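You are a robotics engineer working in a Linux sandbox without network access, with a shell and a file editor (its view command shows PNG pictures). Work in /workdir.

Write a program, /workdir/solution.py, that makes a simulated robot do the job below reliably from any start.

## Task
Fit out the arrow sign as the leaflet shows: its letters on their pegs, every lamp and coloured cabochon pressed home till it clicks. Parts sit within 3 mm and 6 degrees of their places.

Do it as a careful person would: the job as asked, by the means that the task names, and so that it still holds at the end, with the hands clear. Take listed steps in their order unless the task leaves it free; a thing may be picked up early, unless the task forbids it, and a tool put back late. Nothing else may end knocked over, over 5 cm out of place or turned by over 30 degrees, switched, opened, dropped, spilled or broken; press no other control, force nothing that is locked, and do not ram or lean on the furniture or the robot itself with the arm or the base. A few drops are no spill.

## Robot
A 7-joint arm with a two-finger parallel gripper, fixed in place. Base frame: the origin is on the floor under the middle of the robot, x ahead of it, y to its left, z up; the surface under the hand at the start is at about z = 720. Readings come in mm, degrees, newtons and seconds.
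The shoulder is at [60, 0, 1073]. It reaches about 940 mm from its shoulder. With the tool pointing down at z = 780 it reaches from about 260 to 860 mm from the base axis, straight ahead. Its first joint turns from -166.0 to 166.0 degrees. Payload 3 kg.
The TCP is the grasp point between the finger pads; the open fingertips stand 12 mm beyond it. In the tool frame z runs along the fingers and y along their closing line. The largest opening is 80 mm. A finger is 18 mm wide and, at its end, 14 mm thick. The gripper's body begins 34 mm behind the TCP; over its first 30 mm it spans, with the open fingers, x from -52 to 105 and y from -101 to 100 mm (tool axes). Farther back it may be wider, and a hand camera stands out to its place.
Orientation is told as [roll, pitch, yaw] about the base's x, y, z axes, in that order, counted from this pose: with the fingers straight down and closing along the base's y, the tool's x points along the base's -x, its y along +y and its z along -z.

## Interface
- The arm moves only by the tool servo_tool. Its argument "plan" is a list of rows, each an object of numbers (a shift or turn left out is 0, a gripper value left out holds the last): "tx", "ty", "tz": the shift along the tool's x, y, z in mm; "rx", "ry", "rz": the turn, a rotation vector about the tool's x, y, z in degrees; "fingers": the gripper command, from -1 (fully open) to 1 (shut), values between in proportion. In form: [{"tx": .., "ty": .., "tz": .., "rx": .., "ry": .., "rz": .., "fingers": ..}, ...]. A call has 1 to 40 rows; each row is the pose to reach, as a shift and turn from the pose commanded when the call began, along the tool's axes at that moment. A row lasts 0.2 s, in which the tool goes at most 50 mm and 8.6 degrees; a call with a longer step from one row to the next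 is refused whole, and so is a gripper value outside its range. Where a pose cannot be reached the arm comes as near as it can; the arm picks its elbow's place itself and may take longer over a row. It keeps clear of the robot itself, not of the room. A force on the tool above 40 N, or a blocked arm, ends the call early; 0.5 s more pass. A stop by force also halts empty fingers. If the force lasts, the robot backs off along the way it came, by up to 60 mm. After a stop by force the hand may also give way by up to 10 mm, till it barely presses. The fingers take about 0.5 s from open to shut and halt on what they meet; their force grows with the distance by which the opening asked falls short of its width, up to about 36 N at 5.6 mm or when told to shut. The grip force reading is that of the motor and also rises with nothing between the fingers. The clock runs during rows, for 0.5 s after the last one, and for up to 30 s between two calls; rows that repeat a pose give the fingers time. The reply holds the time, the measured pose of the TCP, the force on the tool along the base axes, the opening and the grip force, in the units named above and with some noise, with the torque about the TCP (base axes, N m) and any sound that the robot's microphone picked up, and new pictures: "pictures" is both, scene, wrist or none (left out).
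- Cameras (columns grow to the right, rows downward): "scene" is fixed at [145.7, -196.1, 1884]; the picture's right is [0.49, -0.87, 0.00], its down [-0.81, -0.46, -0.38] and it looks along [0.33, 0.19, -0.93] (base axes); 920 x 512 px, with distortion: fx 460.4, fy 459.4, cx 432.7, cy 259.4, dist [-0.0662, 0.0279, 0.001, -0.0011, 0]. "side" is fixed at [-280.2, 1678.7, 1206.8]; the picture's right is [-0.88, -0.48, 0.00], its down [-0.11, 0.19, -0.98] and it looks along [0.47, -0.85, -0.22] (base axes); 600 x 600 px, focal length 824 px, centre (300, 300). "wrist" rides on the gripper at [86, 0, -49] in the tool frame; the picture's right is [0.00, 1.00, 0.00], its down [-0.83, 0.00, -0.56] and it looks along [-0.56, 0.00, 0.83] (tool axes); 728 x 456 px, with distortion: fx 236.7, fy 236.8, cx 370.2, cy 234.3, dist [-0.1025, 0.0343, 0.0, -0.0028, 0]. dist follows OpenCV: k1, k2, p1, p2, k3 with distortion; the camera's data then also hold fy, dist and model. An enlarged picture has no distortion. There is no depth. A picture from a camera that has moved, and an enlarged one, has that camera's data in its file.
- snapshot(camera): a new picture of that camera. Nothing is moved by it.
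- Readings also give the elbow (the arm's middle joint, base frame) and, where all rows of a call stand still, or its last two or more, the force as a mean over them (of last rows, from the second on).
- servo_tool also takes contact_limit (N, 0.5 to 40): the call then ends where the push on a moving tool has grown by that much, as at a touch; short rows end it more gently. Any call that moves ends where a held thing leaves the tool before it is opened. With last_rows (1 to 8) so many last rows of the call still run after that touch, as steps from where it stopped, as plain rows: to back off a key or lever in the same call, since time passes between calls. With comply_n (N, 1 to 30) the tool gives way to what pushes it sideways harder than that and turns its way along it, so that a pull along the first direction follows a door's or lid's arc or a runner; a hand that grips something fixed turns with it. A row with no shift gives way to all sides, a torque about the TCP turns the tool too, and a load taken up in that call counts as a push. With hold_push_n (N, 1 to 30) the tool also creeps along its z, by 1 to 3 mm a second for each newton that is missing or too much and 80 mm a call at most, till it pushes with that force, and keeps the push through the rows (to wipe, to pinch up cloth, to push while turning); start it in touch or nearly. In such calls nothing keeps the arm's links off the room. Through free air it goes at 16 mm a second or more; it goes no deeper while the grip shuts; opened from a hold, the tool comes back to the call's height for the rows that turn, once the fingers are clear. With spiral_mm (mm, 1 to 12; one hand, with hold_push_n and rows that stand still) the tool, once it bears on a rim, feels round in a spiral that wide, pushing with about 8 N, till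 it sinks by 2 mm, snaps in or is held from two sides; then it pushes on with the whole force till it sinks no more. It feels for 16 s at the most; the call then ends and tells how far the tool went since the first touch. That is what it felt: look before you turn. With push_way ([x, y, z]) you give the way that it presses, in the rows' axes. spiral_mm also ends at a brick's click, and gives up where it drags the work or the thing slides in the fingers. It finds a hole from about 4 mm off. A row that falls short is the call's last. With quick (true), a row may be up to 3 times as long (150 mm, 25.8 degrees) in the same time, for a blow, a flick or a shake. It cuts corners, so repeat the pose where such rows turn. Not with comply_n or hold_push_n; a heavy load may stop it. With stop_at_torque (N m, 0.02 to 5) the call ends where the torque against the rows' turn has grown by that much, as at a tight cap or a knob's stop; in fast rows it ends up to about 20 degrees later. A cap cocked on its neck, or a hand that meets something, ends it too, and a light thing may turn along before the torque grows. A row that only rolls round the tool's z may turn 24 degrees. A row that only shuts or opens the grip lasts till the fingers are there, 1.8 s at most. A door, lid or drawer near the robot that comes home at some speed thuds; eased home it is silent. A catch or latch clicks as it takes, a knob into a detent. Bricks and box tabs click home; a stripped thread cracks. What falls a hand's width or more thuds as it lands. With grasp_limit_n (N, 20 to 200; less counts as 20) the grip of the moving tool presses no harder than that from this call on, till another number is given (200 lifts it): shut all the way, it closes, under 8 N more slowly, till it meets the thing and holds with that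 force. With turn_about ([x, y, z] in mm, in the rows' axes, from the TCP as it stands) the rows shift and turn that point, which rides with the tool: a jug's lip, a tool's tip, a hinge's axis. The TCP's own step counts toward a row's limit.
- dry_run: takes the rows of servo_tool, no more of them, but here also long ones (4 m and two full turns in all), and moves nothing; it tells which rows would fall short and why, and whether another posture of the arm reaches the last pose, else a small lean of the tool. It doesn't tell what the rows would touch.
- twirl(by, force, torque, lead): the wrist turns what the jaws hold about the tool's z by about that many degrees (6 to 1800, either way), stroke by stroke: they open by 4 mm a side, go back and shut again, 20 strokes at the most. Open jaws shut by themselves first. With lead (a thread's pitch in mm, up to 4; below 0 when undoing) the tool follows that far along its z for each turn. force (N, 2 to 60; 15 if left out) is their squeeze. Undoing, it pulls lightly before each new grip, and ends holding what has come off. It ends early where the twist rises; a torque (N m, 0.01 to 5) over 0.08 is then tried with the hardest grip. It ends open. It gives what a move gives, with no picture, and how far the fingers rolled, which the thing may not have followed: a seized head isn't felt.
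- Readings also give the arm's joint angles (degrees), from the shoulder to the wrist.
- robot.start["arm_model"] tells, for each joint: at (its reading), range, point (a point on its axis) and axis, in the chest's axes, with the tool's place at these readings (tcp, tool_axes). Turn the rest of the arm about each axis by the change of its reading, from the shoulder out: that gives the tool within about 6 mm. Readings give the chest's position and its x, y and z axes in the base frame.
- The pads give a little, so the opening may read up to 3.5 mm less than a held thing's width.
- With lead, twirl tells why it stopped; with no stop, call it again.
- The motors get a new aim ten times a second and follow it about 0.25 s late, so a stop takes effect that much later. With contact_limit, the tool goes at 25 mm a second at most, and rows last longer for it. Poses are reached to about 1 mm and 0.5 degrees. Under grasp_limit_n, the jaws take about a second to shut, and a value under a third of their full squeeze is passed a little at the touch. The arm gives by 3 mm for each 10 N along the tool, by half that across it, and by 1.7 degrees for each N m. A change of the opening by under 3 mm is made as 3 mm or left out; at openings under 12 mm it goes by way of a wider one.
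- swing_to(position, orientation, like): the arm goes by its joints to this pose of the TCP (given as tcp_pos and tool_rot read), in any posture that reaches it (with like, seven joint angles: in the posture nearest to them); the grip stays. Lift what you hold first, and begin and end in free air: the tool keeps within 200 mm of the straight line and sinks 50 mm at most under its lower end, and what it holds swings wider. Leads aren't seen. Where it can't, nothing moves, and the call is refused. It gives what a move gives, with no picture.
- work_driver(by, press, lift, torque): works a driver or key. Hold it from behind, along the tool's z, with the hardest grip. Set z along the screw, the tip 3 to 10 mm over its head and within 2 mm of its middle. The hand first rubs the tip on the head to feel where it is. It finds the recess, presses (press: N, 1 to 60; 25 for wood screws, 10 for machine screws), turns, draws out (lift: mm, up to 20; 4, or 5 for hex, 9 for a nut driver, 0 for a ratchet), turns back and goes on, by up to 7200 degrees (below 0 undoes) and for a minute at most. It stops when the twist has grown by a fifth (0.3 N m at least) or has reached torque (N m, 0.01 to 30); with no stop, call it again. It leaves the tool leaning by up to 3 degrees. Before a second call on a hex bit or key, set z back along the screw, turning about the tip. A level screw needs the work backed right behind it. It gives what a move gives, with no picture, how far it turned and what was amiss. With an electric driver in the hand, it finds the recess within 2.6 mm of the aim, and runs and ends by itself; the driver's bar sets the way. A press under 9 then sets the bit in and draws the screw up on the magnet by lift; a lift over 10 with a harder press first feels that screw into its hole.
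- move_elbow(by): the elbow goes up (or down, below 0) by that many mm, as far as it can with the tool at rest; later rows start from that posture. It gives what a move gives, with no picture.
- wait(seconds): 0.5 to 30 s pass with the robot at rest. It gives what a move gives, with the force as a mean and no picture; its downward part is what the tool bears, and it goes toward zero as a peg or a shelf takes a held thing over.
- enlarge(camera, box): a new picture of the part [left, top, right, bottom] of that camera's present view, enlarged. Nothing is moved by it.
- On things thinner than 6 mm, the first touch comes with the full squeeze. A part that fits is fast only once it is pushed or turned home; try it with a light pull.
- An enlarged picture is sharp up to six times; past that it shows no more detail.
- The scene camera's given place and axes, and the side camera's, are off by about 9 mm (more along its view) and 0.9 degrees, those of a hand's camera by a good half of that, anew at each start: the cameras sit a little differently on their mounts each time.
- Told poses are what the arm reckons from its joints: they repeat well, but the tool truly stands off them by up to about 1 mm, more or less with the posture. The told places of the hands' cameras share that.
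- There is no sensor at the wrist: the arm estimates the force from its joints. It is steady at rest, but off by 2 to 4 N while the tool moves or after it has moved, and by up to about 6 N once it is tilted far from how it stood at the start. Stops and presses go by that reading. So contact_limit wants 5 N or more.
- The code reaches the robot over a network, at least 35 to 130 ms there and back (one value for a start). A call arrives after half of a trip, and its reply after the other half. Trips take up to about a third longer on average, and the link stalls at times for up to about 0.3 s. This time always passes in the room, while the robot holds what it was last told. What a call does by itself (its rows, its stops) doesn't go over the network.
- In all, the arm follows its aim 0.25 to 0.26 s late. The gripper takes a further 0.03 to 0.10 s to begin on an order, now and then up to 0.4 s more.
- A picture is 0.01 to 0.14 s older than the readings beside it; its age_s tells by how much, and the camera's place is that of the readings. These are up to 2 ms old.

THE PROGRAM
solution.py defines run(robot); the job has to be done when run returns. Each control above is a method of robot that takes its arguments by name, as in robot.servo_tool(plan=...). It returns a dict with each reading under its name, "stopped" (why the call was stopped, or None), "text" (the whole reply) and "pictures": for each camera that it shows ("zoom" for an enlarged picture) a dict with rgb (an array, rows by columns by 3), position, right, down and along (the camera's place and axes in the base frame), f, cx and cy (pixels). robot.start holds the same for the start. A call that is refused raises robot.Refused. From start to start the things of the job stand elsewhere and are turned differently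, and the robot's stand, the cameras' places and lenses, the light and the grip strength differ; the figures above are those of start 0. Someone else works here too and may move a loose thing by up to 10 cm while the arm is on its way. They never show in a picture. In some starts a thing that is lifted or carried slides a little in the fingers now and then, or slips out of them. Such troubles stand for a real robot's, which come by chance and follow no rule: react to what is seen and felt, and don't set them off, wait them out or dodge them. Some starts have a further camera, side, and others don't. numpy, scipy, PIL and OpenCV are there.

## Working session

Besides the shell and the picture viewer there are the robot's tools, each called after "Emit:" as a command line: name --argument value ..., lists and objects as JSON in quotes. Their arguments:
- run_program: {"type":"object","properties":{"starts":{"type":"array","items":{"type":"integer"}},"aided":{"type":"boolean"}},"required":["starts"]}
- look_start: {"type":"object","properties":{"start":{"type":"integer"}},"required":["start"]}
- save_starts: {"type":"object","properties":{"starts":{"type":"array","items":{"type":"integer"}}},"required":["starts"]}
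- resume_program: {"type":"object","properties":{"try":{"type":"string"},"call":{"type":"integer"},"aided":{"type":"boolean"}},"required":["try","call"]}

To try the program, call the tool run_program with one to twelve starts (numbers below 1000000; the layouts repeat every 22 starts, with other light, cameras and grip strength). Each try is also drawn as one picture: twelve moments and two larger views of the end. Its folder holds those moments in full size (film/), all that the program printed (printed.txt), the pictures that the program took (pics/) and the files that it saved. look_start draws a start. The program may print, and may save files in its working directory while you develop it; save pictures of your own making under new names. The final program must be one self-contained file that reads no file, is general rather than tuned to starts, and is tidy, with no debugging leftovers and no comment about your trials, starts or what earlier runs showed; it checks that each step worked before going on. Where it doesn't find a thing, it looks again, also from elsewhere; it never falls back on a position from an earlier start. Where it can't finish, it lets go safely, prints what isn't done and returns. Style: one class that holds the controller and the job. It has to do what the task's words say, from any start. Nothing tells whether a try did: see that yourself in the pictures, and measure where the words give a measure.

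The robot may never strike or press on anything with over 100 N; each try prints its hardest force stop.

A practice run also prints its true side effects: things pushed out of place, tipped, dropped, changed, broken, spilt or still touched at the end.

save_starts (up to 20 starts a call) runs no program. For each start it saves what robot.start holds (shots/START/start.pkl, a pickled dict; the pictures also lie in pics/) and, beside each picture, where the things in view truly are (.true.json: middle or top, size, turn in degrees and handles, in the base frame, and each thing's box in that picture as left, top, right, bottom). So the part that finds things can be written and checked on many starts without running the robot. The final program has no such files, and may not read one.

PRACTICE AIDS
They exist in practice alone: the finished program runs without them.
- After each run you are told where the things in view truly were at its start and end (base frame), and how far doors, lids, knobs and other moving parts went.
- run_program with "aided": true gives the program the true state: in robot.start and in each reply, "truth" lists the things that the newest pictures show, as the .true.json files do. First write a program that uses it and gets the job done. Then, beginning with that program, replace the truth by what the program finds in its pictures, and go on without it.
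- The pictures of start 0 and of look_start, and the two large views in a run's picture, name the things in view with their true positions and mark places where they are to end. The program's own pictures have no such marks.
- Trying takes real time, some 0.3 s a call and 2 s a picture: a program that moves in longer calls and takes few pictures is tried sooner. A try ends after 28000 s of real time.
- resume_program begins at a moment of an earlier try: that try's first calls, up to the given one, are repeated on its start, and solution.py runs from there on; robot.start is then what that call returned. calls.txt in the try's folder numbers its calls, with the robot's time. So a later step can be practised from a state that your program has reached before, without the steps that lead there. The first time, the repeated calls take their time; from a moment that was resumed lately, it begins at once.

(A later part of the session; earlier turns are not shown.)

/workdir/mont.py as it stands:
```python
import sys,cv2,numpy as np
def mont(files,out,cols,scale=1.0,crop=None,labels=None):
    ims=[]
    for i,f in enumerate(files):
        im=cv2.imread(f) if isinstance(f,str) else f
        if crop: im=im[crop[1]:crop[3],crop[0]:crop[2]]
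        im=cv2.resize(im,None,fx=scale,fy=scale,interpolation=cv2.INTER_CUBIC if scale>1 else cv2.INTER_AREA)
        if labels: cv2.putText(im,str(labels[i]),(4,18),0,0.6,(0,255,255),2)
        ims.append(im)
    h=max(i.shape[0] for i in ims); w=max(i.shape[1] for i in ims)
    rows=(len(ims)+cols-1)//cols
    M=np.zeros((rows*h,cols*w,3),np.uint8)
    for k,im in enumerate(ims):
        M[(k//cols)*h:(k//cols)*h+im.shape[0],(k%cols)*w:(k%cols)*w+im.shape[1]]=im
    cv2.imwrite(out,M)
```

View /workdir/v/b.png

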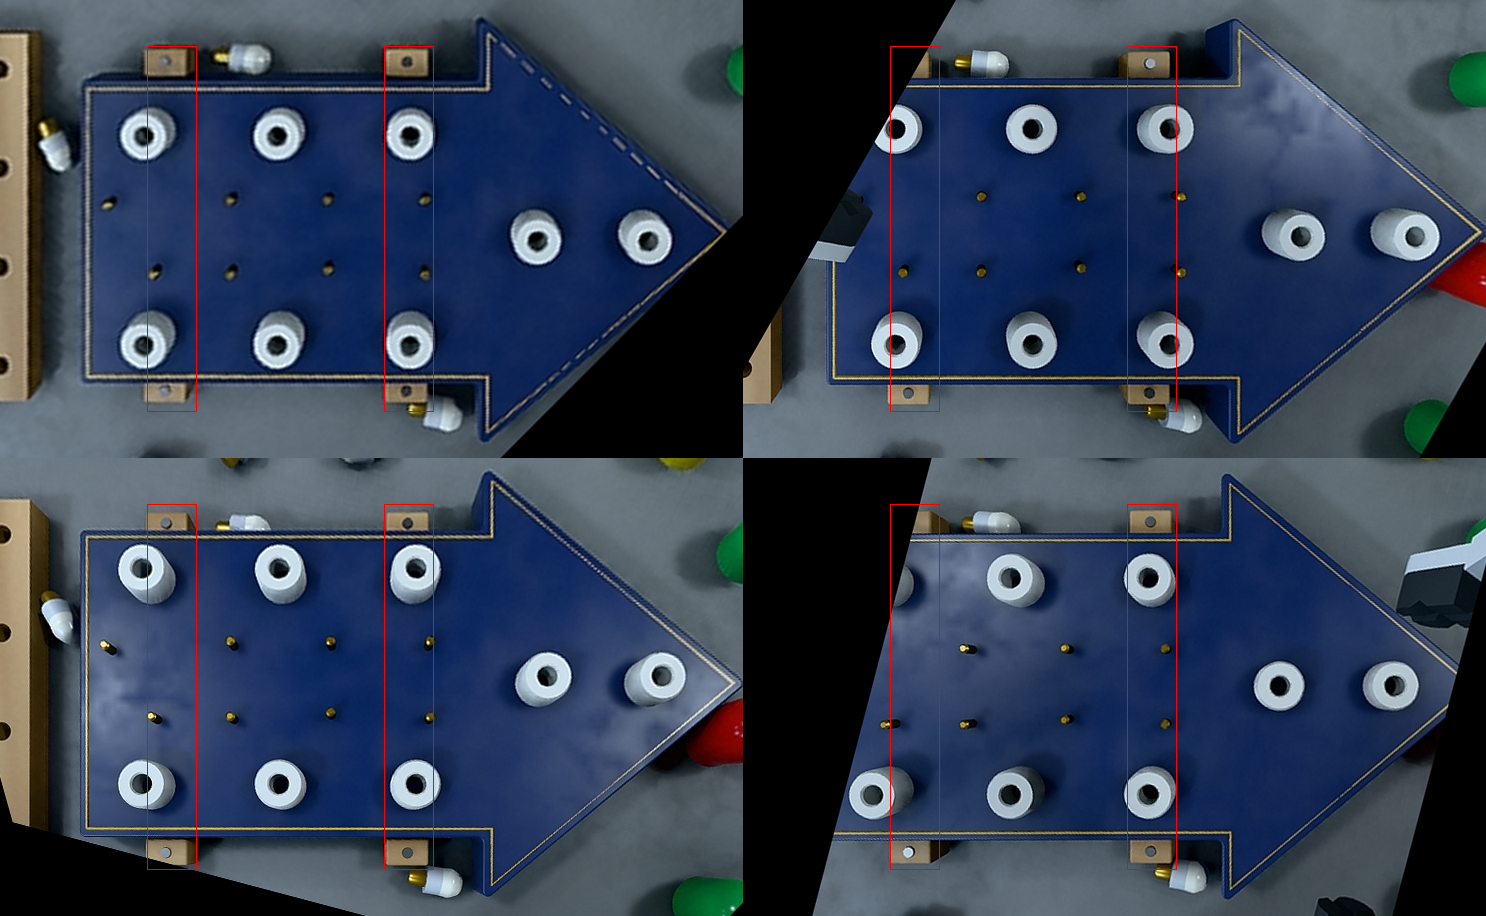

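Emit:
run_program --starts '[154,156,157,158,159,160,161,162,163,164]'

```text
start 154: the program ran to its end; ended at 991 s after 665 calls; force stops 0; side effects: none; picture: runs/031_start154/film.png
truly, at the start (base frame, mm): angled letter middle [803.0, 452.0, 726.0], turned -48.0 degrees; round letter middle [564.0, 561.0, 726.0], turned 72.0 degrees; crossed letter middle [678.0, 393.0, 726.0], turned 91.0 degrees; round letter middle [648.0, 260.0, 726.0], turned 74.0 degrees; plug-in lamp middle [297.0, 426.0, 730.0], turned 177.0 degrees; plug-in lamp middle [574.0, 491.0, 730.0], turned 179.0 degrees; plug-in lamp middle [512.0, 277.0, 730.0], turned 159.0 degrees; plug-in lamp middle [499.0, 466.0, 730.0], turned -169.0 degrees; plug-in lamp middle [461.0, 433.0, 730.0], turned 82.0 degrees; plug-in lamp middle [653.0, 68.0, 730.0], turned 115.0 degrees; plug-in lamp middle [271.0, 196.0, 730.0], turned -155.0 degrees; plug-in lamp middle [377.0, 529.0, 730.0], turned 129.0 degrees; cabochon middle [324.0, -113.0, 744.0], turned -157.0 degrees; cabochon middle [501.0, -264.0, 744.0], turned 160.0 degrees; cabochon middle [629.0, -212.0, 744.0], turned 76.0 degrees; cabochon middle [366.0, -280.0, 744.0], turned -107.0 degrees
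truly, at the end (base frame, mm): angled letter middle [455.0, 215.0, 756.0], turned -90.0 degrees; round letter middle [456.0, 149.0, 756.0], turned -90.0 degrees; crossed letter middle [456.0, 83.0, 756.0], turned -90.0 degrees; round letter middle [456.0, 17.0, 756.0], turned 90.0 degrees; plug-in lamp middle [385.0, 205.0, 772.0], turned 109.0 degrees; plug-in lamp middle [525.0, 116.0, 772.0], turned 7.0 degrees; plug-in lamp middle [455.0, -132.0, 772.0], turned -54.0 degrees; plug-in lamp middle [525.0, 27.0, 772.0], turned -11.0 degrees; plug-in lamp middle [455.0, -58.0, 772.0], turned -36.0 degrees; plug-in lamp middle [385.0, 27.0, 772.0], turned -62.0 degrees; plug-in lamp middle [385.0, 116.0, 772.0], turned -28.0 degrees; plug-in lamp middle [525.0, 205.0, 772.0], turned -9.0 degrees; cabochon middle [455.0, -132.0, 774.0], turned -16.0 degrees; cabochon middle [455.0, -58.0, 774.0], turned 129.0 degrees; cabochon middle [525.0, 27.0, 774.0], turned 14.0 degrees; cabochon middle [385.0, 205.0, 774.0], turned -16.0 degrees
Setback: the fingers met something.
The sign is fitted out.

start 156: the program ran to its end; ended at 1081 s after 735 calls; force stops 0; side effects: none; picture: runs/031_start156/film.png
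truly, at the start (base frame, mm): angled letter middle [704.0, 511.0, 726.0], turned -168.0 degrees; round letter middle [466.0, 547.0, 726.0], turned 138.0 degrees; crossed letter middle [651.0, 419.0, 726.0], turned 4.0 degrees; round letter middle [435.0, 452.0, 726.0], turned -93.0 degrees; plug-in lamp middle [307.0, 246.0, 730.0], turned 71.0 degrees; plug-in lamp middle [525.0, 455.0, 730.0], turned 160.0 degrees; plug-in lamp middle [306.0, 32.0, 730.0], turned -104.0 degrees; plug-in lamp middle [669.0, 309.0, 730.0], turned 125.0 degrees; plug-in lamp middle [311.0, 432.0, 730.0], turned -111.0 degrees; plug-in lamp middle [622.0, 98.0, 730.0], turned -110.0 degrees; plug-in lamp middle [580.0, 575.0, 730.0], turned 139.0 degrees; plug-in lamp middle [368.0, 416.0, 730.0], turned -124.0 degrees; cabochon middle [541.0, -455.0, 744.0], turned 141.0 degrees; cabochon middle [620.0, -110.0, 744.0], turned 170.0 degrees; cabochon middle [593.0, -275.0, 744.0], turned 163.0 degrees; cabochon middle [545.0, -186.0, 744.0], turned 11.0 degrees
truly, at the end (base frame, mm): angled letter middle [455.0, 215.0, 756.0], turned -90.0 degrees; round letter middle [455.0, 149.0, 756.0], turned 90.0 degrees; crossed letter middle [455.0, 83.0, 756.0], turned -90.0 degrees; round letter middle [455.0, 17.0, 756.0], turned -90.0 degrees; plug-in lamp middle [385.0, 205.0, 772.0], turned 90.0 degrees; plug-in lamp middle [525.0, 27.0, 772.0], turned -18.0 degrees; plug-in lamp middle [455.0, -132.0, 772.0], turned -73.0 degrees; plug-in lamp middle [455.0, -58.0, 772.0], turned -41.0 degrees; plug-in lamp middle [525.0, 116.0, 772.0], turned -35.0 degrees; plug-in lamp middle [385.0, 27.0, 772.0], turned -65.0 degrees; plug-in lamp middle [525.0, 205.0, 772.0], turned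 17.0 degrees; plug-in lamp middle [385.0, 116.0, 772.0], turned -24.0 degrees; cabochon middle [525.0, 205.0, 774.0], turned -134.0 degrees; cabochon middle [455.0, -58.0, 774.0], turned -89.0 degrees; cabochon middle [525.0, 27.0, 774.0], turned 102.0 degrees; cabochon middle [385.0, 205.0, 774.0], turned 57.0 degrees
Setback: the letter O left the fingers.
Setback: the red cabochon left the fingers.
Setback: the yellow cabochon does not go in.
The sign is fitted out.

start 157: the program ran to its end; ended at 1034 s after 692 calls; force stops 0; side effects: none; picture: runs/031_start157/film.png
truly, at the start (base frame, mm): angled letter middle [754.0, 212.0, 726.0], turned 71.0 degrees; round letter middle [409.0, 276.0, 726.0], turned -4.0 degrees; crossed letter middle [753.0, 82.0, 726.0], turned 93.0 degrees; round letter middle [502.0, 267.0, 726.0], turned 164.0 degrees; plug-in lamp middle [647.0, 103.0, 730.0], turned 137.0 degrees; plug-in lamp middle [610.0, 20.0, 730.0], turned 95.0 degrees; plug-in lamp middle [660.0, 190.0, 730.0], turned 154.0 degrees; plug-in lamp middle [319.0, 351.0, 730.0], turned 133.0 degrees; plug-in lamp middle [271.0, 253.0, 730.0], turned 171.0 degrees; plug-in lamp middle [257.0, 48.0, 730.0], turned 148.0 degrees; plug-in lamp middle [280.0, -161.0, 730.0], turned 161.0 degrees; plug-in lamp middle [614.0, 240.0, 730.0], turned 86.0 degrees; cabochon middle [543.0, -406.0, 744.0], turned -81.0 degrees; cabochon middle [528.0, -625.0, 744.0], turned 125.0 degrees; cabochon middle [303.0, -274.0, 744.0], turned -115.0 degrees; cabochon middle [392.0, -415.0, 744.0], turned -161.0 degrees
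truly, at the end (base frame, mm): angled letter middle [456.0, 15.0, 756.0], turned -90.0 degrees; round letter middle [456.0, -51.0, 756.0], turned -90.0 degrees; crossed letter middle [454.0, -117.0, 756.0], turned -90.0 degrees; round letter middle [455.0, -184.0, 756.0], turned 90.0 degrees; plug-in lamp middle [525.0, -84.0, 772.0], turned -40.0 degrees; plug-in lamp middle [385.0, -84.0, 772.0], turned -44.0 degrees; plug-in lamp middle [525.0, 5.0, 772.0], turned -27.0 degrees; plug-in lamp middle [385.0, 5.0, 772.0], turned 90.0 degrees; plug-in lamp middle [525.0, -173.0, 772.0], turned -62.0 degrees; plug-in lamp middle [455.0, -332.0, 772.0], turned -88.0 degrees; plug-in lamp middle [385.0, -173.0, 772.0], turned -86.0 degrees; plug-in lamp middle [455.0, -258.0, 772.0], turned -29.0 degrees; cabochon middle [385.0, -173.0, 774.0], turned -64.0 degrees; cabochon middle [385.0, -84.0, 774.0], turned -38.0 degrees; cabochon middle [385.0, 5.0, 774.0], turned 22.0 degrees; cabochon middle [525.0, -173.0, 774.0], turned -41.0 degrees
Setback: the letter O was not caught.
The sign is fitted out.

start 158: the program ran to its end; ended at 1005 s after 697 calls; force stops 0; side effects: none; picture: runs/031_start158/film.png
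truly, at the start (base frame, mm): angled letter middle [852.0, 343.0, 726.0], turned -133.0 degrees; round letter middle [513.0, 537.0, 726.0], turned 3.0 degrees; crossed letter middle [502.0, 445.0, 726.0], turned -107.0 degrees; round letter middle [699.0, 539.0, 726.0], turned 30.0 degrees; plug-in lamp middle [685.0, 273.0, 730.0], turned 71.0 degrees; plug-in lamp middle [466.0, 282.0, 730.0], turned 79.0 degrees; plug-in lamp middle [433.0, 540.0, 730.0], turned 112.0 degrees; plug-in lamp middle [429.0, 213.0, 730.0], turned 167.0 degrees; plug-in lamp middle [578.0, 541.0, 730.0], turned 85.0 degrees; plug-in lamp middle [794.0, 187.0, 730.0], turned 94.0 degrees; plug-in lamp middle [675.0, 442.0, 730.0], turned -119.0 degrees; plug-in lamp middle [756.0, 417.0, 730.0], turned -32.0 degrees; cabochon middle [440.0, -192.0, 744.0], turned -113.0 degrees; cabochon middle [753.0, -191.0, 744.0], turned -74.0 degrees; cabochon middle [674.0, -471.0, 744.0], turned 155.0 degrees; cabochon middle [861.0, -284.0, 744.0], turned -19.0 degrees
truly, at the end (base frame, mm): angled letter middle [605.0, 215.0, 756.0], turned -90.0 degrees; round letter middle [605.0, 149.0, 756.0], turned -90.0 degrees; crossed letter middle [605.0, 83.0, 756.0], turned -90.0 degrees; round letter middle [605.0, 17.0, 756.0], turned -90.0 degrees; plug-in lamp middle [605.0, -132.0, 772.0], turned -2.0 degrees; plug-in lamp middle [675.0, 27.0, 772.0], turned -27.0 degrees; plug-in lamp middle [675.0, 205.0, 772.0], turned -39.0 degrees; plug-in lamp middle [535.0, 27.0, 772.0], turned -57.0 degrees; plug-in lamp middle [535.0, 205.0, 772.0], turned 78.0 degrees; plug-in lamp middle [535.0, 116.0, 772.0], turned -124.0 degrees; plug-in lamp middle [675.0, 116.0, 772.0], turned -54.0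 degrees; plug-in lamp middle [605.0, -58.0, 771.0], turned -44.0 degrees; cabochon middle [675.0, 205.0, 774.0], turned -68.0 degrees; cabochon middle [675.0, 116.0, 774.0], turned -164.0 degrees; cabochon middle [675.0, 27.0, 774.0], turned 170.0 degrees; cabochon middle [535.0, 205.0, 774.0], turned -141.0 degrees
Setback: the red cabochon is not where it was.
The sign is fitted out.

start 159: the program ran to its end; ended at 1011 s after 677 calls; force stops 0; side effects: none; picture: runs/031_start159/film.png
truly, at the start (base frame, mm): angled letter middle [67.0, 700.0, 726.0], turned -53.0 degrees; round letter middle [44.0, 531.0, 726.0], turned -26.0 degrees; crossed letter middle [456.0, 580.0, 726.0], turned -120.0 degrees; round letter middle [253.0, 302.0, 726.0], turned 176.0 degrees; plug-in lamp middle [149.0, 761.0, 730.0], turned -172.0 degrees; plug-in lamp middle [314.0, 704.0, 730.0], turned -154.0 degrees; plug-in lamp middle [213.0, 727.0, 730.0], turned 145.0 degrees; plug-in lamp middle [-22.0, 611.0, 730.0], turned 157.0 degrees; plug-in lamp middle [145.0, 386.0, 730.0], turned -164.0 degrees; plug-in lamp middle [381.0, 668.0, 730.0], turned 135.0 degrees; plug-in lamp middle [193.0, 435.0, 730.0], turned -175.0 degrees; plug-in lamp middle [134.0, 599.0, 730.0], turned -91.0 degrees; cabochon middle [707.0, 231.0, 744.0], turned 22.0 degrees; cabochon middle [629.0, 421.0, 744.0], turned 85.0 degrees; cabochon middle [413.0, 159.0, 744.0], turned -76.0 degrees; cabochon middle [735.0, 319.0, 744.0], turned 134.0 degrees
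truly, at the end (base frame, mm): angled letter middle [312.0, 474.0, 756.0], turned -45.0 degrees; round letter middle [358.0, 427.0, 756.0], turned 135.0 degrees; crossed letter middle [404.0, 380.0, 756.0], turned -45.0 degrees; round letter middle [451.0, 334.0, 756.0], turned 135.0 degrees; plug-in lamp middle [395.0, 291.0, 772.0], turned -39.0 degrees; plug-in lamp middle [269.0, 417.0, 772.0], turned 109.0 degrees; plug-in lamp middle [494.0, 390.0, 772.0], turned 51.0 degrees; plug-in lamp middle [368.0, 516.0, 772.0], turned 33.0 degrees; plug-in lamp middle [504.0, 281.0, 772.0], turned 8.0 degrees; plug-in lamp middle [332.0, 354.0, 772.0], turned -52.0 degrees; plug-in lamp middle [556.0, 228.0, 772.0], turned -25.0 degrees; plug-in lamp middle [431.0, 453.0, 772.0], turned 27.0 degrees; cabochon middle [556.0, 228.0, 774.0], turned -171.0 degrees; cabochon middle [431.0, 453.0, 774.0], turned 134.0 degrees; cabochon middle [269.0, 417.0, 774.0], turned -67.0 degrees; cabochon middle [494.0, 390.0, 774.0], turned -165.0 degrees
The sign is fitted out.

start 160: the program ran to its end; ended at 1023 s after 681 calls; force stops 0; side effects: none; picture: runs/031_start160/film.png
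truly, at the start (base frame, mm): angled letter middle [810.0, 210.0, 726.0], turned 120.0 degrees; round letter middle [325.0, 297.0, 726.0], turned -179.0 degrees; crossed letter middle [548.0, 281.0, 726.0], turned -89.0 degrees; round letter middle [416.0, 300.0, 726.0], turned 95.0 degrees; plug-in lamp middle [636.0, 100.0, 730.0], turned 119.0 degrees; plug-in lamp middle [306.0, -62.0, 730.0], turned 151.0 degrees; plug-in lamp middle [286.0, 196.0, 730.0], turned 158.0 degrees; plug-in lamp middle [661.0, -70.0, 730.0], turned 115.0 degrees; plug-in lamp middle [407.0, 248.0, 730.0], turned 124.0 degrees; plug-in lamp middle [374.0, 72.0, 730.0], turned 92.0 degrees; plug-in lamp middle [312.0, 52.0, 730.0], turned -143.0 degrees; plug-in lamp middle [661.0, 197.0, 730.0], turned 44.0 degrees; cabochon middle [330.0, -363.0, 744.0], turned 99.0 degrees; cabochon middle [507.0, -418.0, 744.0], turned -51.0 degrees; cabochon middle [277.0, -157.0, 744.0], turned -39.0 degrees; cabochon middle [640.0, -195.0, 744.0], turned 31.0 degrees
truly, at the end (base frame, mm): angled letter middle [455.0, 14.0, 756.0], turned -90.0 degrees; round letter middle [454.0, -52.0, 756.0], turned 90.0 degrees; crossed letter middle [454.0, -117.0, 756.0], turned -90.0 degrees; round letter middle [456.0, -184.0, 756.0], turned -90.0 degrees; plug-in lamp middle [385.0, -84.0, 772.0], turned -27.0 degrees; plug-in lamp middle [385.0, -173.0, 772.0], turned -52.0 degrees; plug-in lamp middle [525.0, 5.0, 772.0], turned -28.0 degrees; plug-in lamp middle [525.0, -173.0, 772.0], turned -34.0 degrees; plug-in lamp middle [385.0, 5.0, 772.0], turned 85.0 degrees; plug-in lamp middle [455.0, -332.0, 772.0], turned -80.0 degrees; plug-in lamp middle [455.0, -258.0, 772.0], turned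 -67.0 degrees; plug-in lamp middle [525.0, -84.0, 772.0], turned -19.0 degrees; cabochon middle [455.0, -332.0, 774.0], turned 14.0 degrees; cabochon middle [455.0, -258.0, 774.0], turned 146.0 degrees; cabochon middle [385.0, 5.0, 774.0], turned 135.0 degrees; cabochon middle [525.0, -173.0, 774.0], turned 49.0 degrees
The sign is fitted out.

start 161: the program ran to its end; ended at 1048 s after 717 calls; force stops 0; side effects: none; picture: runs/031_start161/film.png
truly, at the start (base frame, mm): angled letter middle [255.0, 808.0, 726.0], turned 81.0 degrees; round letter middle [57.0, 539.0, 726.0], turned -54.0 degrees; crossed letter middle [415.0, 760.0, 726.0], turned 117.0 degrees; round letter middle [27.0, 632.0, 726.0], turned -146.0 degrees; plug-in lamp middle [115.0, 584.0, 730.0], turned -27.0 degrees; plug-in lamp middle [381.0, 679.0, 730.0], turned 81.0 degrees; plug-in lamp middle [-24.0, 578.0, 730.0], turned -156.0 degrees; plug-in lamp middle [306.0, 757.0, 730.0], turned 136.0 degrees; plug-in lamp middle [330.0, 255.0, 730.0], turned -175.0 degrees; plug-in lamp middle [212.0, 711.0, 730.0], turned -147.0 degrees; plug-in lamp middle [192.0, 373.0, 730.0], turned -161.0 degrees; plug-in lamp middle [127.0, 711.0, 730.0], turned 142.0 degrees; cabochon middle [679.0, 166.0, 744.0], turned -148.0 degrees; cabochon middle [721.0, 106.0, 744.0], turned -20.0 degrees; cabochon middle [796.0, 70.0, 744.0], turned 128.0 degrees; cabochon middle [559.0, 122.0, 744.0], turned -139.0 degrees
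truly, at the end (base frame, mm): angled letter middle [311.0, 473.0, 756.0], turned -45.0 degrees; round letter middle [451.0, 334.0, 756.0], turned 135.0 degrees; crossed letter middle [405.0, 381.0, 756.0], turned -45.0 degrees; round letter middle [358.0, 428.0, 756.0], turned 134.0 degrees; plug-in lamp middle [431.0, 453.0, 772.0], turned 16.0 degrees; plug-in lamp middle [504.0, 281.0, 772.0], turned -8.0 degrees; plug-in lamp middle [368.0, 516.0, 772.0], turned 26.0 degrees; plug-in lamp middle [494.0, 390.0, 772.0], turned 20.0 degrees; plug-in lamp middle [557.0, 228.0, 772.0], turned 10.0 degrees; plug-in lamp middle [332.0, 354.0, 772.0], turned -56.0 degrees; plug-in lamp middle [395.0, 291.0, 773.0], turned -11.0 degrees; plug-in lamp middle [269.0, 417.0, 772.0], turned 135.0 degrees; cabochon middle [368.0, 516.0, 774.0], turned 121.0 degrees; cabochon middle [504.0, 281.0, 774.0], turned -19.0 degrees; cabochon middle [494.0, 390.0, 774.0], turned -69.0 degrees; cabochon middle [269.0, 417.0, 774.0], turned -158.0 degrees
The sign is fitted out.

start 162: the program ran to its end; ended at 993 s after 675 calls; force stops 0; side effects: none; picture: runs/031_start162/film.png
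truly, at the start (base frame, mm): angled letter middle [514.0, 630.0, 726.0], turned 10.0 degrees; round letter middle [420.0, 493.0, 726.0], turned 95.0 degrees; crossed letter middle [601.0, 513.0, 726.0], turned -85.0 degrees; round letter middle [378.0, 614.0, 726.0], turned 11.0 degrees; plug-in lamp middle [270.0, 492.0, 730.0], turned -100.0 degrees; plug-in lamp middle [240.0, 222.0, 730.0], turned 168.0 degrees; plug-in lamp middle [299.0, 621.0, 730.0], turned -170.0 degrees; plug-in lamp middle [534.0, 147.0, 730.0], turned -139.0 degrees; plug-in lamp middle [658.0, 439.0, 730.0], turned 91.0 degrees; plug-in lamp middle [212.0, 307.0, 730.0], turned 93.0 degrees; plug-in lamp middle [588.0, 205.0, 730.0], turned 171.0 degrees; plug-in lamp middle [643.0, 304.0, 730.0], turned 9.0 degrees; cabochon middle [711.0, -289.0, 744.0], turned -161.0 degrees; cabochon middle [422.0, -387.0, 744.0], turned 89.0 degrees; cabochon middle [525.0, -113.0, 744.0], turned -15.0 degrees; cabochon middle [286.0, -137.0, 744.0], turned 39.0 degrees
truly, at the end (base frame, mm): angled letter middle [406.0, 266.0, 756.0], turned -90.0 degrees; round letter middle [406.0, 67.0, 756.0], turned 90.0 degrees; crossed letter middle [404.0, 133.0, 756.0], turned -90.0 degrees; round letter middle [406.0, 199.0, 756.0], turned -90.0 degrees; plug-in lamp middle [475.0, 166.0, 772.0], turned -28.0 degrees; plug-in lamp middle [335.0, 166.0, 772.0], turned 44.0 degrees; plug-in lamp middle [475.0, 77.0, 772.0], turned -40.0 degrees; plug-in lamp middle [405.0, -82.0, 772.0], turned -57.0 degrees; plug-in lamp middle [335.0, 255.0, 772.0], turned 97.0 degrees; plug-in lamp middle [405.0, -8.0, 772.0], turned -34.0 degrees; plug-in lamp middle [335.0, 77.0, 772.0], turned -25.0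 degrees; plug-in lamp middle [475.0, 255.0, 772.0], turned 10.0 degrees; cabochon middle [475.0, 255.0, 774.0], turned 2.0 degrees; cabochon middle [405.0, -8.0, 774.0], turned 159.0 degrees; cabochon middle [475.0, 77.0, 774.0], turned 16.0 degrees; cabochon middle [335.0, 255.0, 774.0], turned -143.0 degrees
The sign is fitted out.

start 163: the program ran to its end; ended at 1079 s after 710 calls; force stops 0; side effects: none; picture: runs/031_start163/film.png
truly, at the start (base frame, mm): angled letter middle [746.0, 238.0, 726.0], turned 67.0 degrees; round letter middle [259.0, 235.0, 726.0], turned -115.0 degrees; crossed letter middle [705.0, 29.0, 726.0], turned -142.0 degrees; round letter middle [508.0, 242.0, 726.0], turned 68.0 degrees; plug-in lamp middle [412.0, 184.0, 730.0], turned 85.0 degrees; plug-in lamp middle [429.0, 20.0, 730.0], turned 101.0 degrees; plug-in lamp middle [533.0, -171.0, 730.0], turned -116.0 degrees; plug-in lamp middle [332.0, 175.0, 730.0], turned -157.0 degrees; plug-in lamp middle [589.0, 122.0, 730.0], turned -176.0 degrees; plug-in lamp middle [544.0, -4.0, 730.0], turned -152.0 degrees; plug-in lamp middle [587.0, -167.0, 730.0], turned -9.0 degrees; plug-in lamp middle [225.0, -85.0, 730.0], turned -110.0 degrees; cabochon middle [624.0, -416.0, 744.0], turned 70.0 degrees; cabochon middle [486.0, -483.0, 744.0], turned -63.0 degrees; cabochon middle [498.0, -630.0, 744.0], turned -160.0 degrees; cabochon middle [335.0, -488.0, 744.0], turned 126.0 degrees
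truly, at the end (base frame, mm): angled letter middle [406.0, -35.0, 756.0], turned -90.0 degrees; round letter middle [405.0, -233.0, 756.0], turned 90.0 degrees; crossed letter middle [405.0, -167.0, 756.0], turned -90.0 degrees; round letter middle [405.0, -102.0, 756.0], turned 90.0 degrees; plug-in lamp middle [475.0, -223.0, 772.0], turned 5.0 degrees; plug-in lamp middle [335.0, -223.0, 772.0], turned -82.0 degrees; plug-in lamp middle [335.0, -134.0, 772.0], turned -67.0 degrees; plug-in lamp middle [475.0, -134.0, 772.0], turned -57.0 degrees; plug-in lamp middle [475.0, -45.0, 772.0], turned -6.0 degrees; plug-in lamp middle [335.0, -45.0, 772.0], turned 71.0 degrees; plug-in lamp middle [405.0, -308.0, 772.0], turned -25.0 degrees; plug-in lamp middle [405.0, -382.0, 772.0], turned -83.0 degrees; cabochon middle [405.0, -382.0, 774.0], turned -25.0 degrees; cabochon middle [475.0, -134.0, 774.0], turned -29.0 degrees; cabochon middle [475.0, -223.0, 774.0], turned -41.0 degrees; cabochon middle [335.0, -45.0, 774.0], turned 65.0 degrees
The sign is fitted out.

start 164: the program ran to its end; ended at 1265 s after 831 calls; force stops 1, the hardest at 40 N; side effects: none; picture: runs/031_start164/film.png
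truly, at the start (base frame, mm): angled letter middle [21.0, 724.0, 726.0], turned 88.0 degrees; round letter middle [190.0, 441.0, 726.0], turned -15.0 degrees; crossed letter middle [72.0, 625.0, 726.0], turned -49.0 degrees; round letter middle [212.0, 800.0, 726.0], turned -96.0 degrees; plug-in lamp middle [318.0, 634.0, 730.0], turned -177.0 degrees; plug-in lamp middle [288.0, 329.0, 730.0], turned -135.0 degrees; plug-in lamp middle [212.0, 545.0, 730.0], turned -16.0 degrees; plug-in lamp middle [445.0, 634.0, 730.0], turned 163.0 degrees; plug-in lamp middle [272.0, 585.0, 730.0], turned -177.0 degrees; plug-in lamp middle [161.0, 755.0, 730.0], turned 34.0 degrees; plug-in lamp middle [407.0, 765.0, 730.0], turned 159.0 degrees; plug-in lamp middle [124.0, 497.0, 730.0], turned -129.0 degrees; cabochon middle [672.0, 382.0, 744.0], turned 155.0 degrees; cabochon middle [758.0, 278.0, 744.0], turned 157.0 degrees; cabochon middle [690.0, 166.0, 744.0], turned 136.0 degrees; cabochon middle [883.0, 228.0, 744.0], turned -58.0 degrees
truly, at the end (base frame, mm): angled letter middle [312.0, 545.0, 756.0], turned -45.0 degrees; round letter middle [357.0, 498.0, 756.0], turned -45.0 degrees; crossed letter middle [404.0, 451.0, 756.0], turned -45.0 degrees; round letter middle [451.0, 405.0, 756.0], turned -45.0 degrees; plug-in lamp middle [556.0, 299.0, 772.0], turned -38.0 degrees; plug-in lamp middle [269.0, 488.0, 772.0], turned 134.0 degrees; plug-in lamp middle [395.0, 362.0, 772.0], turned -47.0 degrees; plug-in lamp middle [494.0, 461.0, 772.0], turned -12.0 degrees; plug-in lamp middle [332.0, 425.0, 772.0], turned -62.0 degrees; plug-in lamp middle [431.0, 524.0, 772.0], turned 5.0 degrees; plug-in lamp middle [504.0, 351.0, 772.0], turned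 -9.0 degrees; plug-in lamp middle [368.0, 587.0, 772.0], turned 16.0 degrees; cabochon middle [395.0, 362.0, 774.0], turned 108.0 degrees; cabochon middle [431.0, 524.0, 774.0], turned -159.0 degrees; cabochon middle [494.0, 461.0, 774.0], turned -46.0 degrees; cabochon middle [269.0, 488.0, 774.0], turned -179.0 degrees
Setback: the letter O left the fingers.
Setback: the green cabochon left the fingers.
The sign is fitted out.
```

```bash
cd /workdir && md5sum solution.py final.py && wc -l solution.py && cat t_end.py && python t_end.py 031 && ls -la v/a.png && ls
```

```text
51b4c04f6e828c8a273bf721fb2819a7  solution.py
51b4c04f6e828c8a273bf721fb2819a7  final.py
1487 solution.py
import sys,glob
from mont import *
rs=sorted(glob.glob(f'runs/{sys.argv[1]}_*'))
ims=[cv2.imread(r+'/film.png')[600:1000,640:1280] for r in rs]
ims=[cv2.imread(sorted(glob.glob(r+'/film/*wrist*.png'))[-1]) if glob.glob(r+'/film/*wrist*.png') else im for r,im in zip(rs,ims)]
mont(ims,'v/a.png',3,500/ims[0].shape[1],labels=[r[-3:] for r in rs])
-rw-r--r-- 1 agent agent 2068299 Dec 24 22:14 v/a.png
__pycache__
ba0.py
ba1.py
ba2.py
ba3.py
ba4.py
build.sh
cal0.npy
cam.py
dev.py
dev_drop.py
dev_full.py
dev_resume.py
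ed.py
edge.py
final.py
fitter.py
fitter_v2.py
harness.py
kin.py
lay.pkl
lay.py
layouts.pkl
layouts2.pkl
mont.py
o1.txt
o2.txt
pics
runs
shots
show.py
signs.pkl
solution.py
src
src_v1
src_v2
src_v3
src_v4
start0
stats.py
strip.py
swings.pkl
t_bias.py
t_bloom.py
t_calls.py
t_cleat.py
t_drops.py
t_end.py
t_hand.py
t_inhand.py
t_lay.py
t_lay2.py
t_leaf.py
t_multi.py
t_pic.py
t_plan.py
t_prof.py
t_replay.py
t_scan.py
t_sign.py
t_slip.py
t_state.py
t_stats.py
t_survey.py
t_swings.py
t_tight.py
t_view.py
t_x.py
t_yaw.py
v
x.pkl
x1.npy
x2.npy
```

View /workdir/v/a.png

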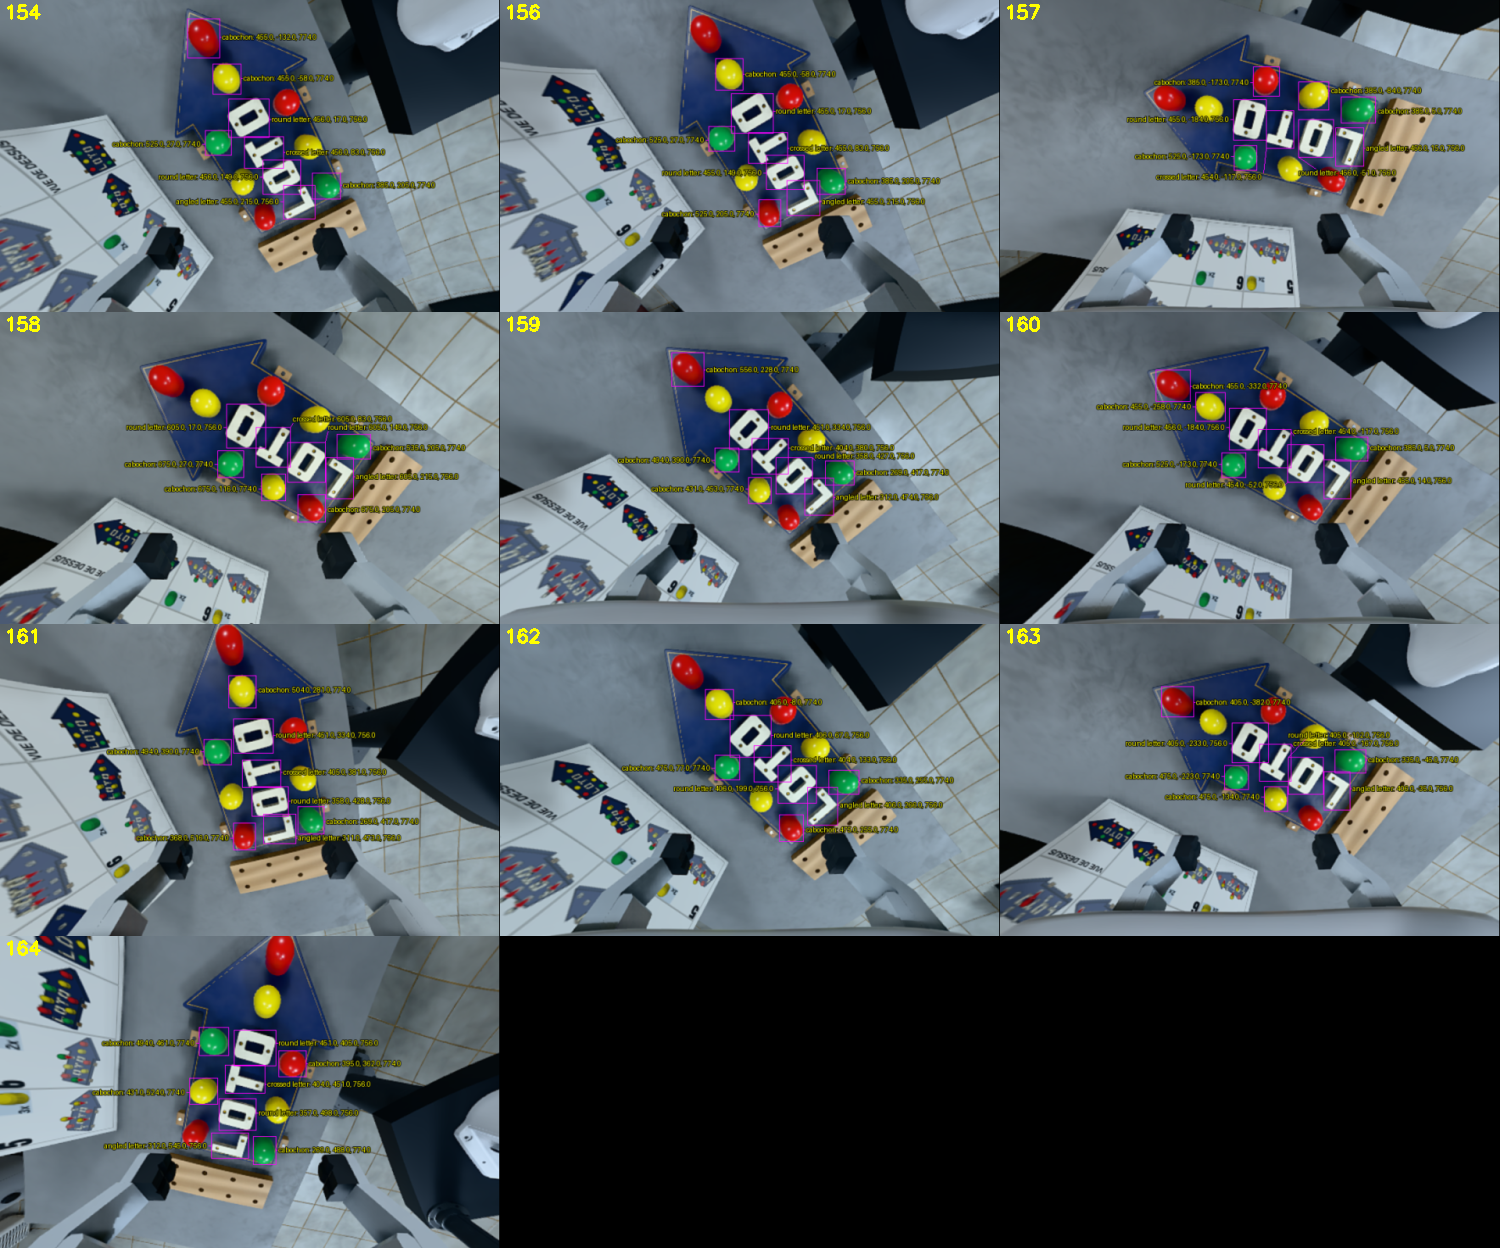

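```bash
cd /workdir && cat t_leaf.py; ls shots | head -50 | tr '\n' ' '; echo; ls runs | tail -12; ls runs/$(ls runs | tail -1); ls runs/$(ls runs | tail -1)/film; ls runs/$(ls runs | tail -1)/pics | head -20; cat start0/pics/000_scene.json; ls start0 start0/pics
```

```text
from t_sign import *
D=pickle.load(open('signs.pkl','rb'))
ims=[];acc=[];z=[]
for i in range(40):
    s=pickle.load(open(f'shots/{i}/start.pkl','rb')); p=undist(s['pictures']['scene']); v=view_of(p); v.eye=D[i]['eye']; S=D[i]['S']
    t0=time.time()
    sc,L=match_leaflet(v,around(S@pose((0,0,-30)),range(-150,500,14),range(150,480,12),range(-30,31,5)))
    sc2,L=match_leaflet(v,around(L,range(-15,16,3),range(-15,16,3),range(-6,7)))
    SHAPES['leaflet'].edges=[(np.array([(-210,0,0),(210,0,0),(210,125.5,269.2),(-210,125.5,269.2)]),False,'white')]
    f=fit(v,'leaflet',L,[10,10,3,5,.01,3],[12,8,4,3],axes=L)
    a,b=step_between(S,L); a2,b2=step_between(L,f.pose)
    print(i,round(sc,2),round(sc2,2),a.round(),b[2].round(),'%.1fs'%(time.time()-t0),round(f.agrees,2),a2.round(1),b2.round(1))
    D[i]['leaf']=L
    a,b=np.meshgrid(np.arange(-240,240,1.5),np.arange(330,-30,-1.5)); t=np.radians(65)
    P=np.dstack([a,b*np.cos(t),b*np.sin(t)])
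    ims.append(sample(p['rgb'],project(v,carried(L,P.reshape(-1,3)).reshape(P.shape))[0],outside=0)[...,::-1].copy())
    a,b=np.meshgrid(np.arange(95,210,.4),np.arange(110,25,-.4)); P=np.dstack([a,b*np.cos(t),b*np.sin(t)])
    z.append(sample(p['rgb'],project(v,carried(L,P.reshape(-1,3)).reshape(P.shape))[0],outside=0)[...,::-1].copy())
pickle.dump(D,open('signs.pkl','wb'))
m=cv2.resize(np.median(ims,0).astype(np.uint8),None,fx=3,fy=3,interpolation=cv2.INTER_CUBIC)
for sp,br in zip(SHAPES['leaflet'].spots,SHAPES['leaflet'].brightness):
    cv2.circle(m,(int((sp[0]+240)*2),int((330-np.hypot(sp[1],sp[2]))*2)),3,(0,int(255*br),255),-1)
cv2.imwrite('v/b.png',m)
mont([cv2.convertScaleAbs(a,alpha=1.6) for a in z],'v/a.png',7,1,labels=list(range(40)))
0 1 10 11 12 13 14 15 16 17 18 19 2 20 21 22 23 24 25 26 27 28 29 3 30 31 32 33 34 35 36 37 38 39 4 5 6 7 8 9 
030_start153
030_start155
031_start154
031_start156
031_start157
031_start158
031_start159
031_start160
031_start161
031_start162
031_start163
031_start164
calls.txt
film
film.png
pics
printed.txt
solution.py
00_0s.png
01_40s.png
02_97s.png
03_142s.png
04_202s.png
05_318s.png
06_436s.png
07_664s.png
08_776s.png
09_908s.png
10_1119s.png
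11_1265s.png
000_scene.json
000_scene.png
000_side.json
000_side.png
000_wrist.json
000_wrist.png
002_zoom.json
002_zoom.png
004_zoom.json
004_zoom.png
007_zoom.json
007_zoom.png
009_zoom.json
009_zoom.png
012_zoom.json
012_zoom.png
014_zoom.json
014_zoom.png
017_zoom.json
017_zoom.png
{"position": [145.7, -196.1, 1884.0], "right": [0.4919, -0.8706, 0.0], "down": [-0.8057, -0.4552, -0.3791], "along": [0.3301, 0.1865, -0.9254], "f": 460.4, "cx": 432.7, "cy": 259.4, "fy": 459.4, "dist": [-0.0662, 0.0279, 0.001, -0.0011, 0], "model": "radial", "age_s": 0.047}start0:
pics

start0/pics:
000_scene.json
000_scene.png
000_side.json
000_side.png
000_wrist.json
000_wrist.png
```

```bash
cd /workdir && sed -n 1,120p solution.py
```

```text
"""Fits out the arrow sign: the letters LOTO, eight lamps, then red, yellow and green cabochons.

Lengths are in mm and angles in degrees. Poses are 4x4 matrices in the base frame.
"""
import functools
import itertools
from types import SimpleNamespace as Record

import cv2
import numpy as np
from scipy.spatial.transform import Rotation

UP = np.array([0.0, 0.0, 1.0])


# ---------------------------------------------------------------- geometry

def pose(shift=(0, 0, 0), turn=(0, 0, 0)):
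    """Pose(s) from a shift and a rotation vector."""
    shift, turn = np.broadcast_arrays(np.asarray(shift, float), np.asarray(turn, float))
    result = np.zeros(shift.shape[:-1] + (4, 4))
    matrices = Rotation.from_rotvec(np.radians(turn).reshape(-1, 3)).as_matrix()
    result[..., :3, :3] = matrices.reshape(shift.shape[:-1] + (3, 3))
    result[..., :3, 3] = shift
    result[..., 3, 3] = 1
    return result


def yawed(angle):
    return pose(turn=np.multiply.outer(angle, UP))


def pitched(angle):
    return pose(turn=np.multiply.outer(angle, (0, 1, 0)))


def raised(place, height):
    return pose(height * UP) @ place


def inverse(place):
    return np.linalg.inv(place)


def carried(place, points):
    """Points of a body, given in its own axes, once the body has that pose."""
    return np.asarray(points, float) @ place[..., :3, :3].swapaxes(-1, -2) + place[..., None, :3, 3]


def step_between(start, end):
    """Shift and rotation vector from one pose to another, in the first one's axes."""
    change = inverse(start) @ end
    return change[:3, 3], Rotation.from_matrix(change[:3, :3]).as_rotvec(degrees=True)


def apart(first, second):
    return np.linalg.norm(first[..., :3, 3] - second[..., :3, 3], axis=-1)


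def heading(place):
    return np.degrees(np.arctan2(place[1, 0], place[0, 0]))


def twist(first, second):
    """The angle between two orientations."""
    trace = np.sum(first[..., :3, :3] * second[..., :3, :3], axis=(-1, -2))
    return np.degrees(np.arccos(np.clip((trace - 1) / 2, -1, 1)))


def level(polygon, z):
    return np.column_stack([polygon, np.full(len(polygon), float(z))])


def prism(polygon, bottom, top):
    return np.vstack([level(polygon, bottom), level(polygon, top)])


def lattice(xs, ys, zs):
    return np.array(list(itertools.product(xs, ys, zs)), float)


def circle(radius, centre=(0, 0), count=48):
    angle = np.arange(count) * 2 * np.pi / count
    return centre + radius * np.column_stack([np.cos(angle), np.sin(angle)])


def rounded_box(half_x, half_y, radius):
    arc = circle(1, count=24)
    return radius * arc + np.sign(np.roll(arc, -1, 0) + arc) * (half_x - radius, half_y - radius)


def lathe(profile, centre=(0, 0)):
    return np.vstack([level(circle(radius, centre), z) for radius, z in profile])


def mirrored(half):
    """A polygon from its half on one side of the x axis."""
    return np.array(half + [(x, -y) for x, y in reversed(half) if y], float)


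def relief(solids, corner, cell, size, ground=0.0):
    """Height map [y, x] of convex solids, each given by its corner points."""
    heights = np.full(size[::-1], ground, np.float32)
    for solid in sorted(solids, key=lambda points: points[:, 2].max()):
        outline = cv2.convexHull(np.round((solid[:, :2] - corner) / cell * 16).astype(np.int32))
        cv2.fillConvexPoly(heights, outline, float(solid[:, 2].max()), shift=4)
    return heights


# ---------------------------------------------------------------- the kit

TABLE_GUESS = 720.0
SIGN_HEIGHT, SOCKET_HEIGHT, RACK_HEIGHT = 30.0, 14.0, 18.0
SOCKETS = {(0, 70): "red", (89, 70): "yellow", (178, 70): "green", (263, 0): "yellow",
           (0, -70): "green", (89, -70): "yellow", (178, -70): "red", (337, 0): "red"}
LETTERS = {-10: "L", 56: "O", 122: "T", 188: "O"}
LETTER_HOLES = {"L": [(14, -25), (-17, 22)], "O": [(0, 25), (0, -25)], "T": [(0, 25), (0, -22)]}
RACK_HOLES = list(itertools.product((-27, 27), (-105, -35, 35, 105)))
COLOURS = ("red", "yellow", "green")
# How far above its seat a part meets its pegs or socket, and from what height it is aimed.
```

```bash
cd /workdir && cat > t_leaf2.py <<'EOF'
import glob, cv2, numpy as np
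out=[]
for n,box in (('154',(40,130,190,260)),('158',(80,230,230,360)),('161',(30,70,180,200)),('162',(40,150,190,280))):
    im=cv2.imread(f'runs/031_start{n}/film.png')[600:1000,640:1280]
    x0,y0,x1,y1=box
    c=cv2.resize(im[y0:y1,x0:x1],None,fx=4,fy=4,interpolation=cv2.INTER_CUBIC)
    out.append(cv2.convertScaleAbs(c,alpha=1.5))
cv2.imwrite('v/leaf_panel_check.png',np.vstack([np.hstack(out[:2]),np.hstack(out[2:])]))
EOF
python t_leaf2.py && ls -la v/leaf_panel_check.png
```

```text
-rw-r--r-- 1 agent agent 879664 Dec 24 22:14 v/leaf_panel_check.png
```

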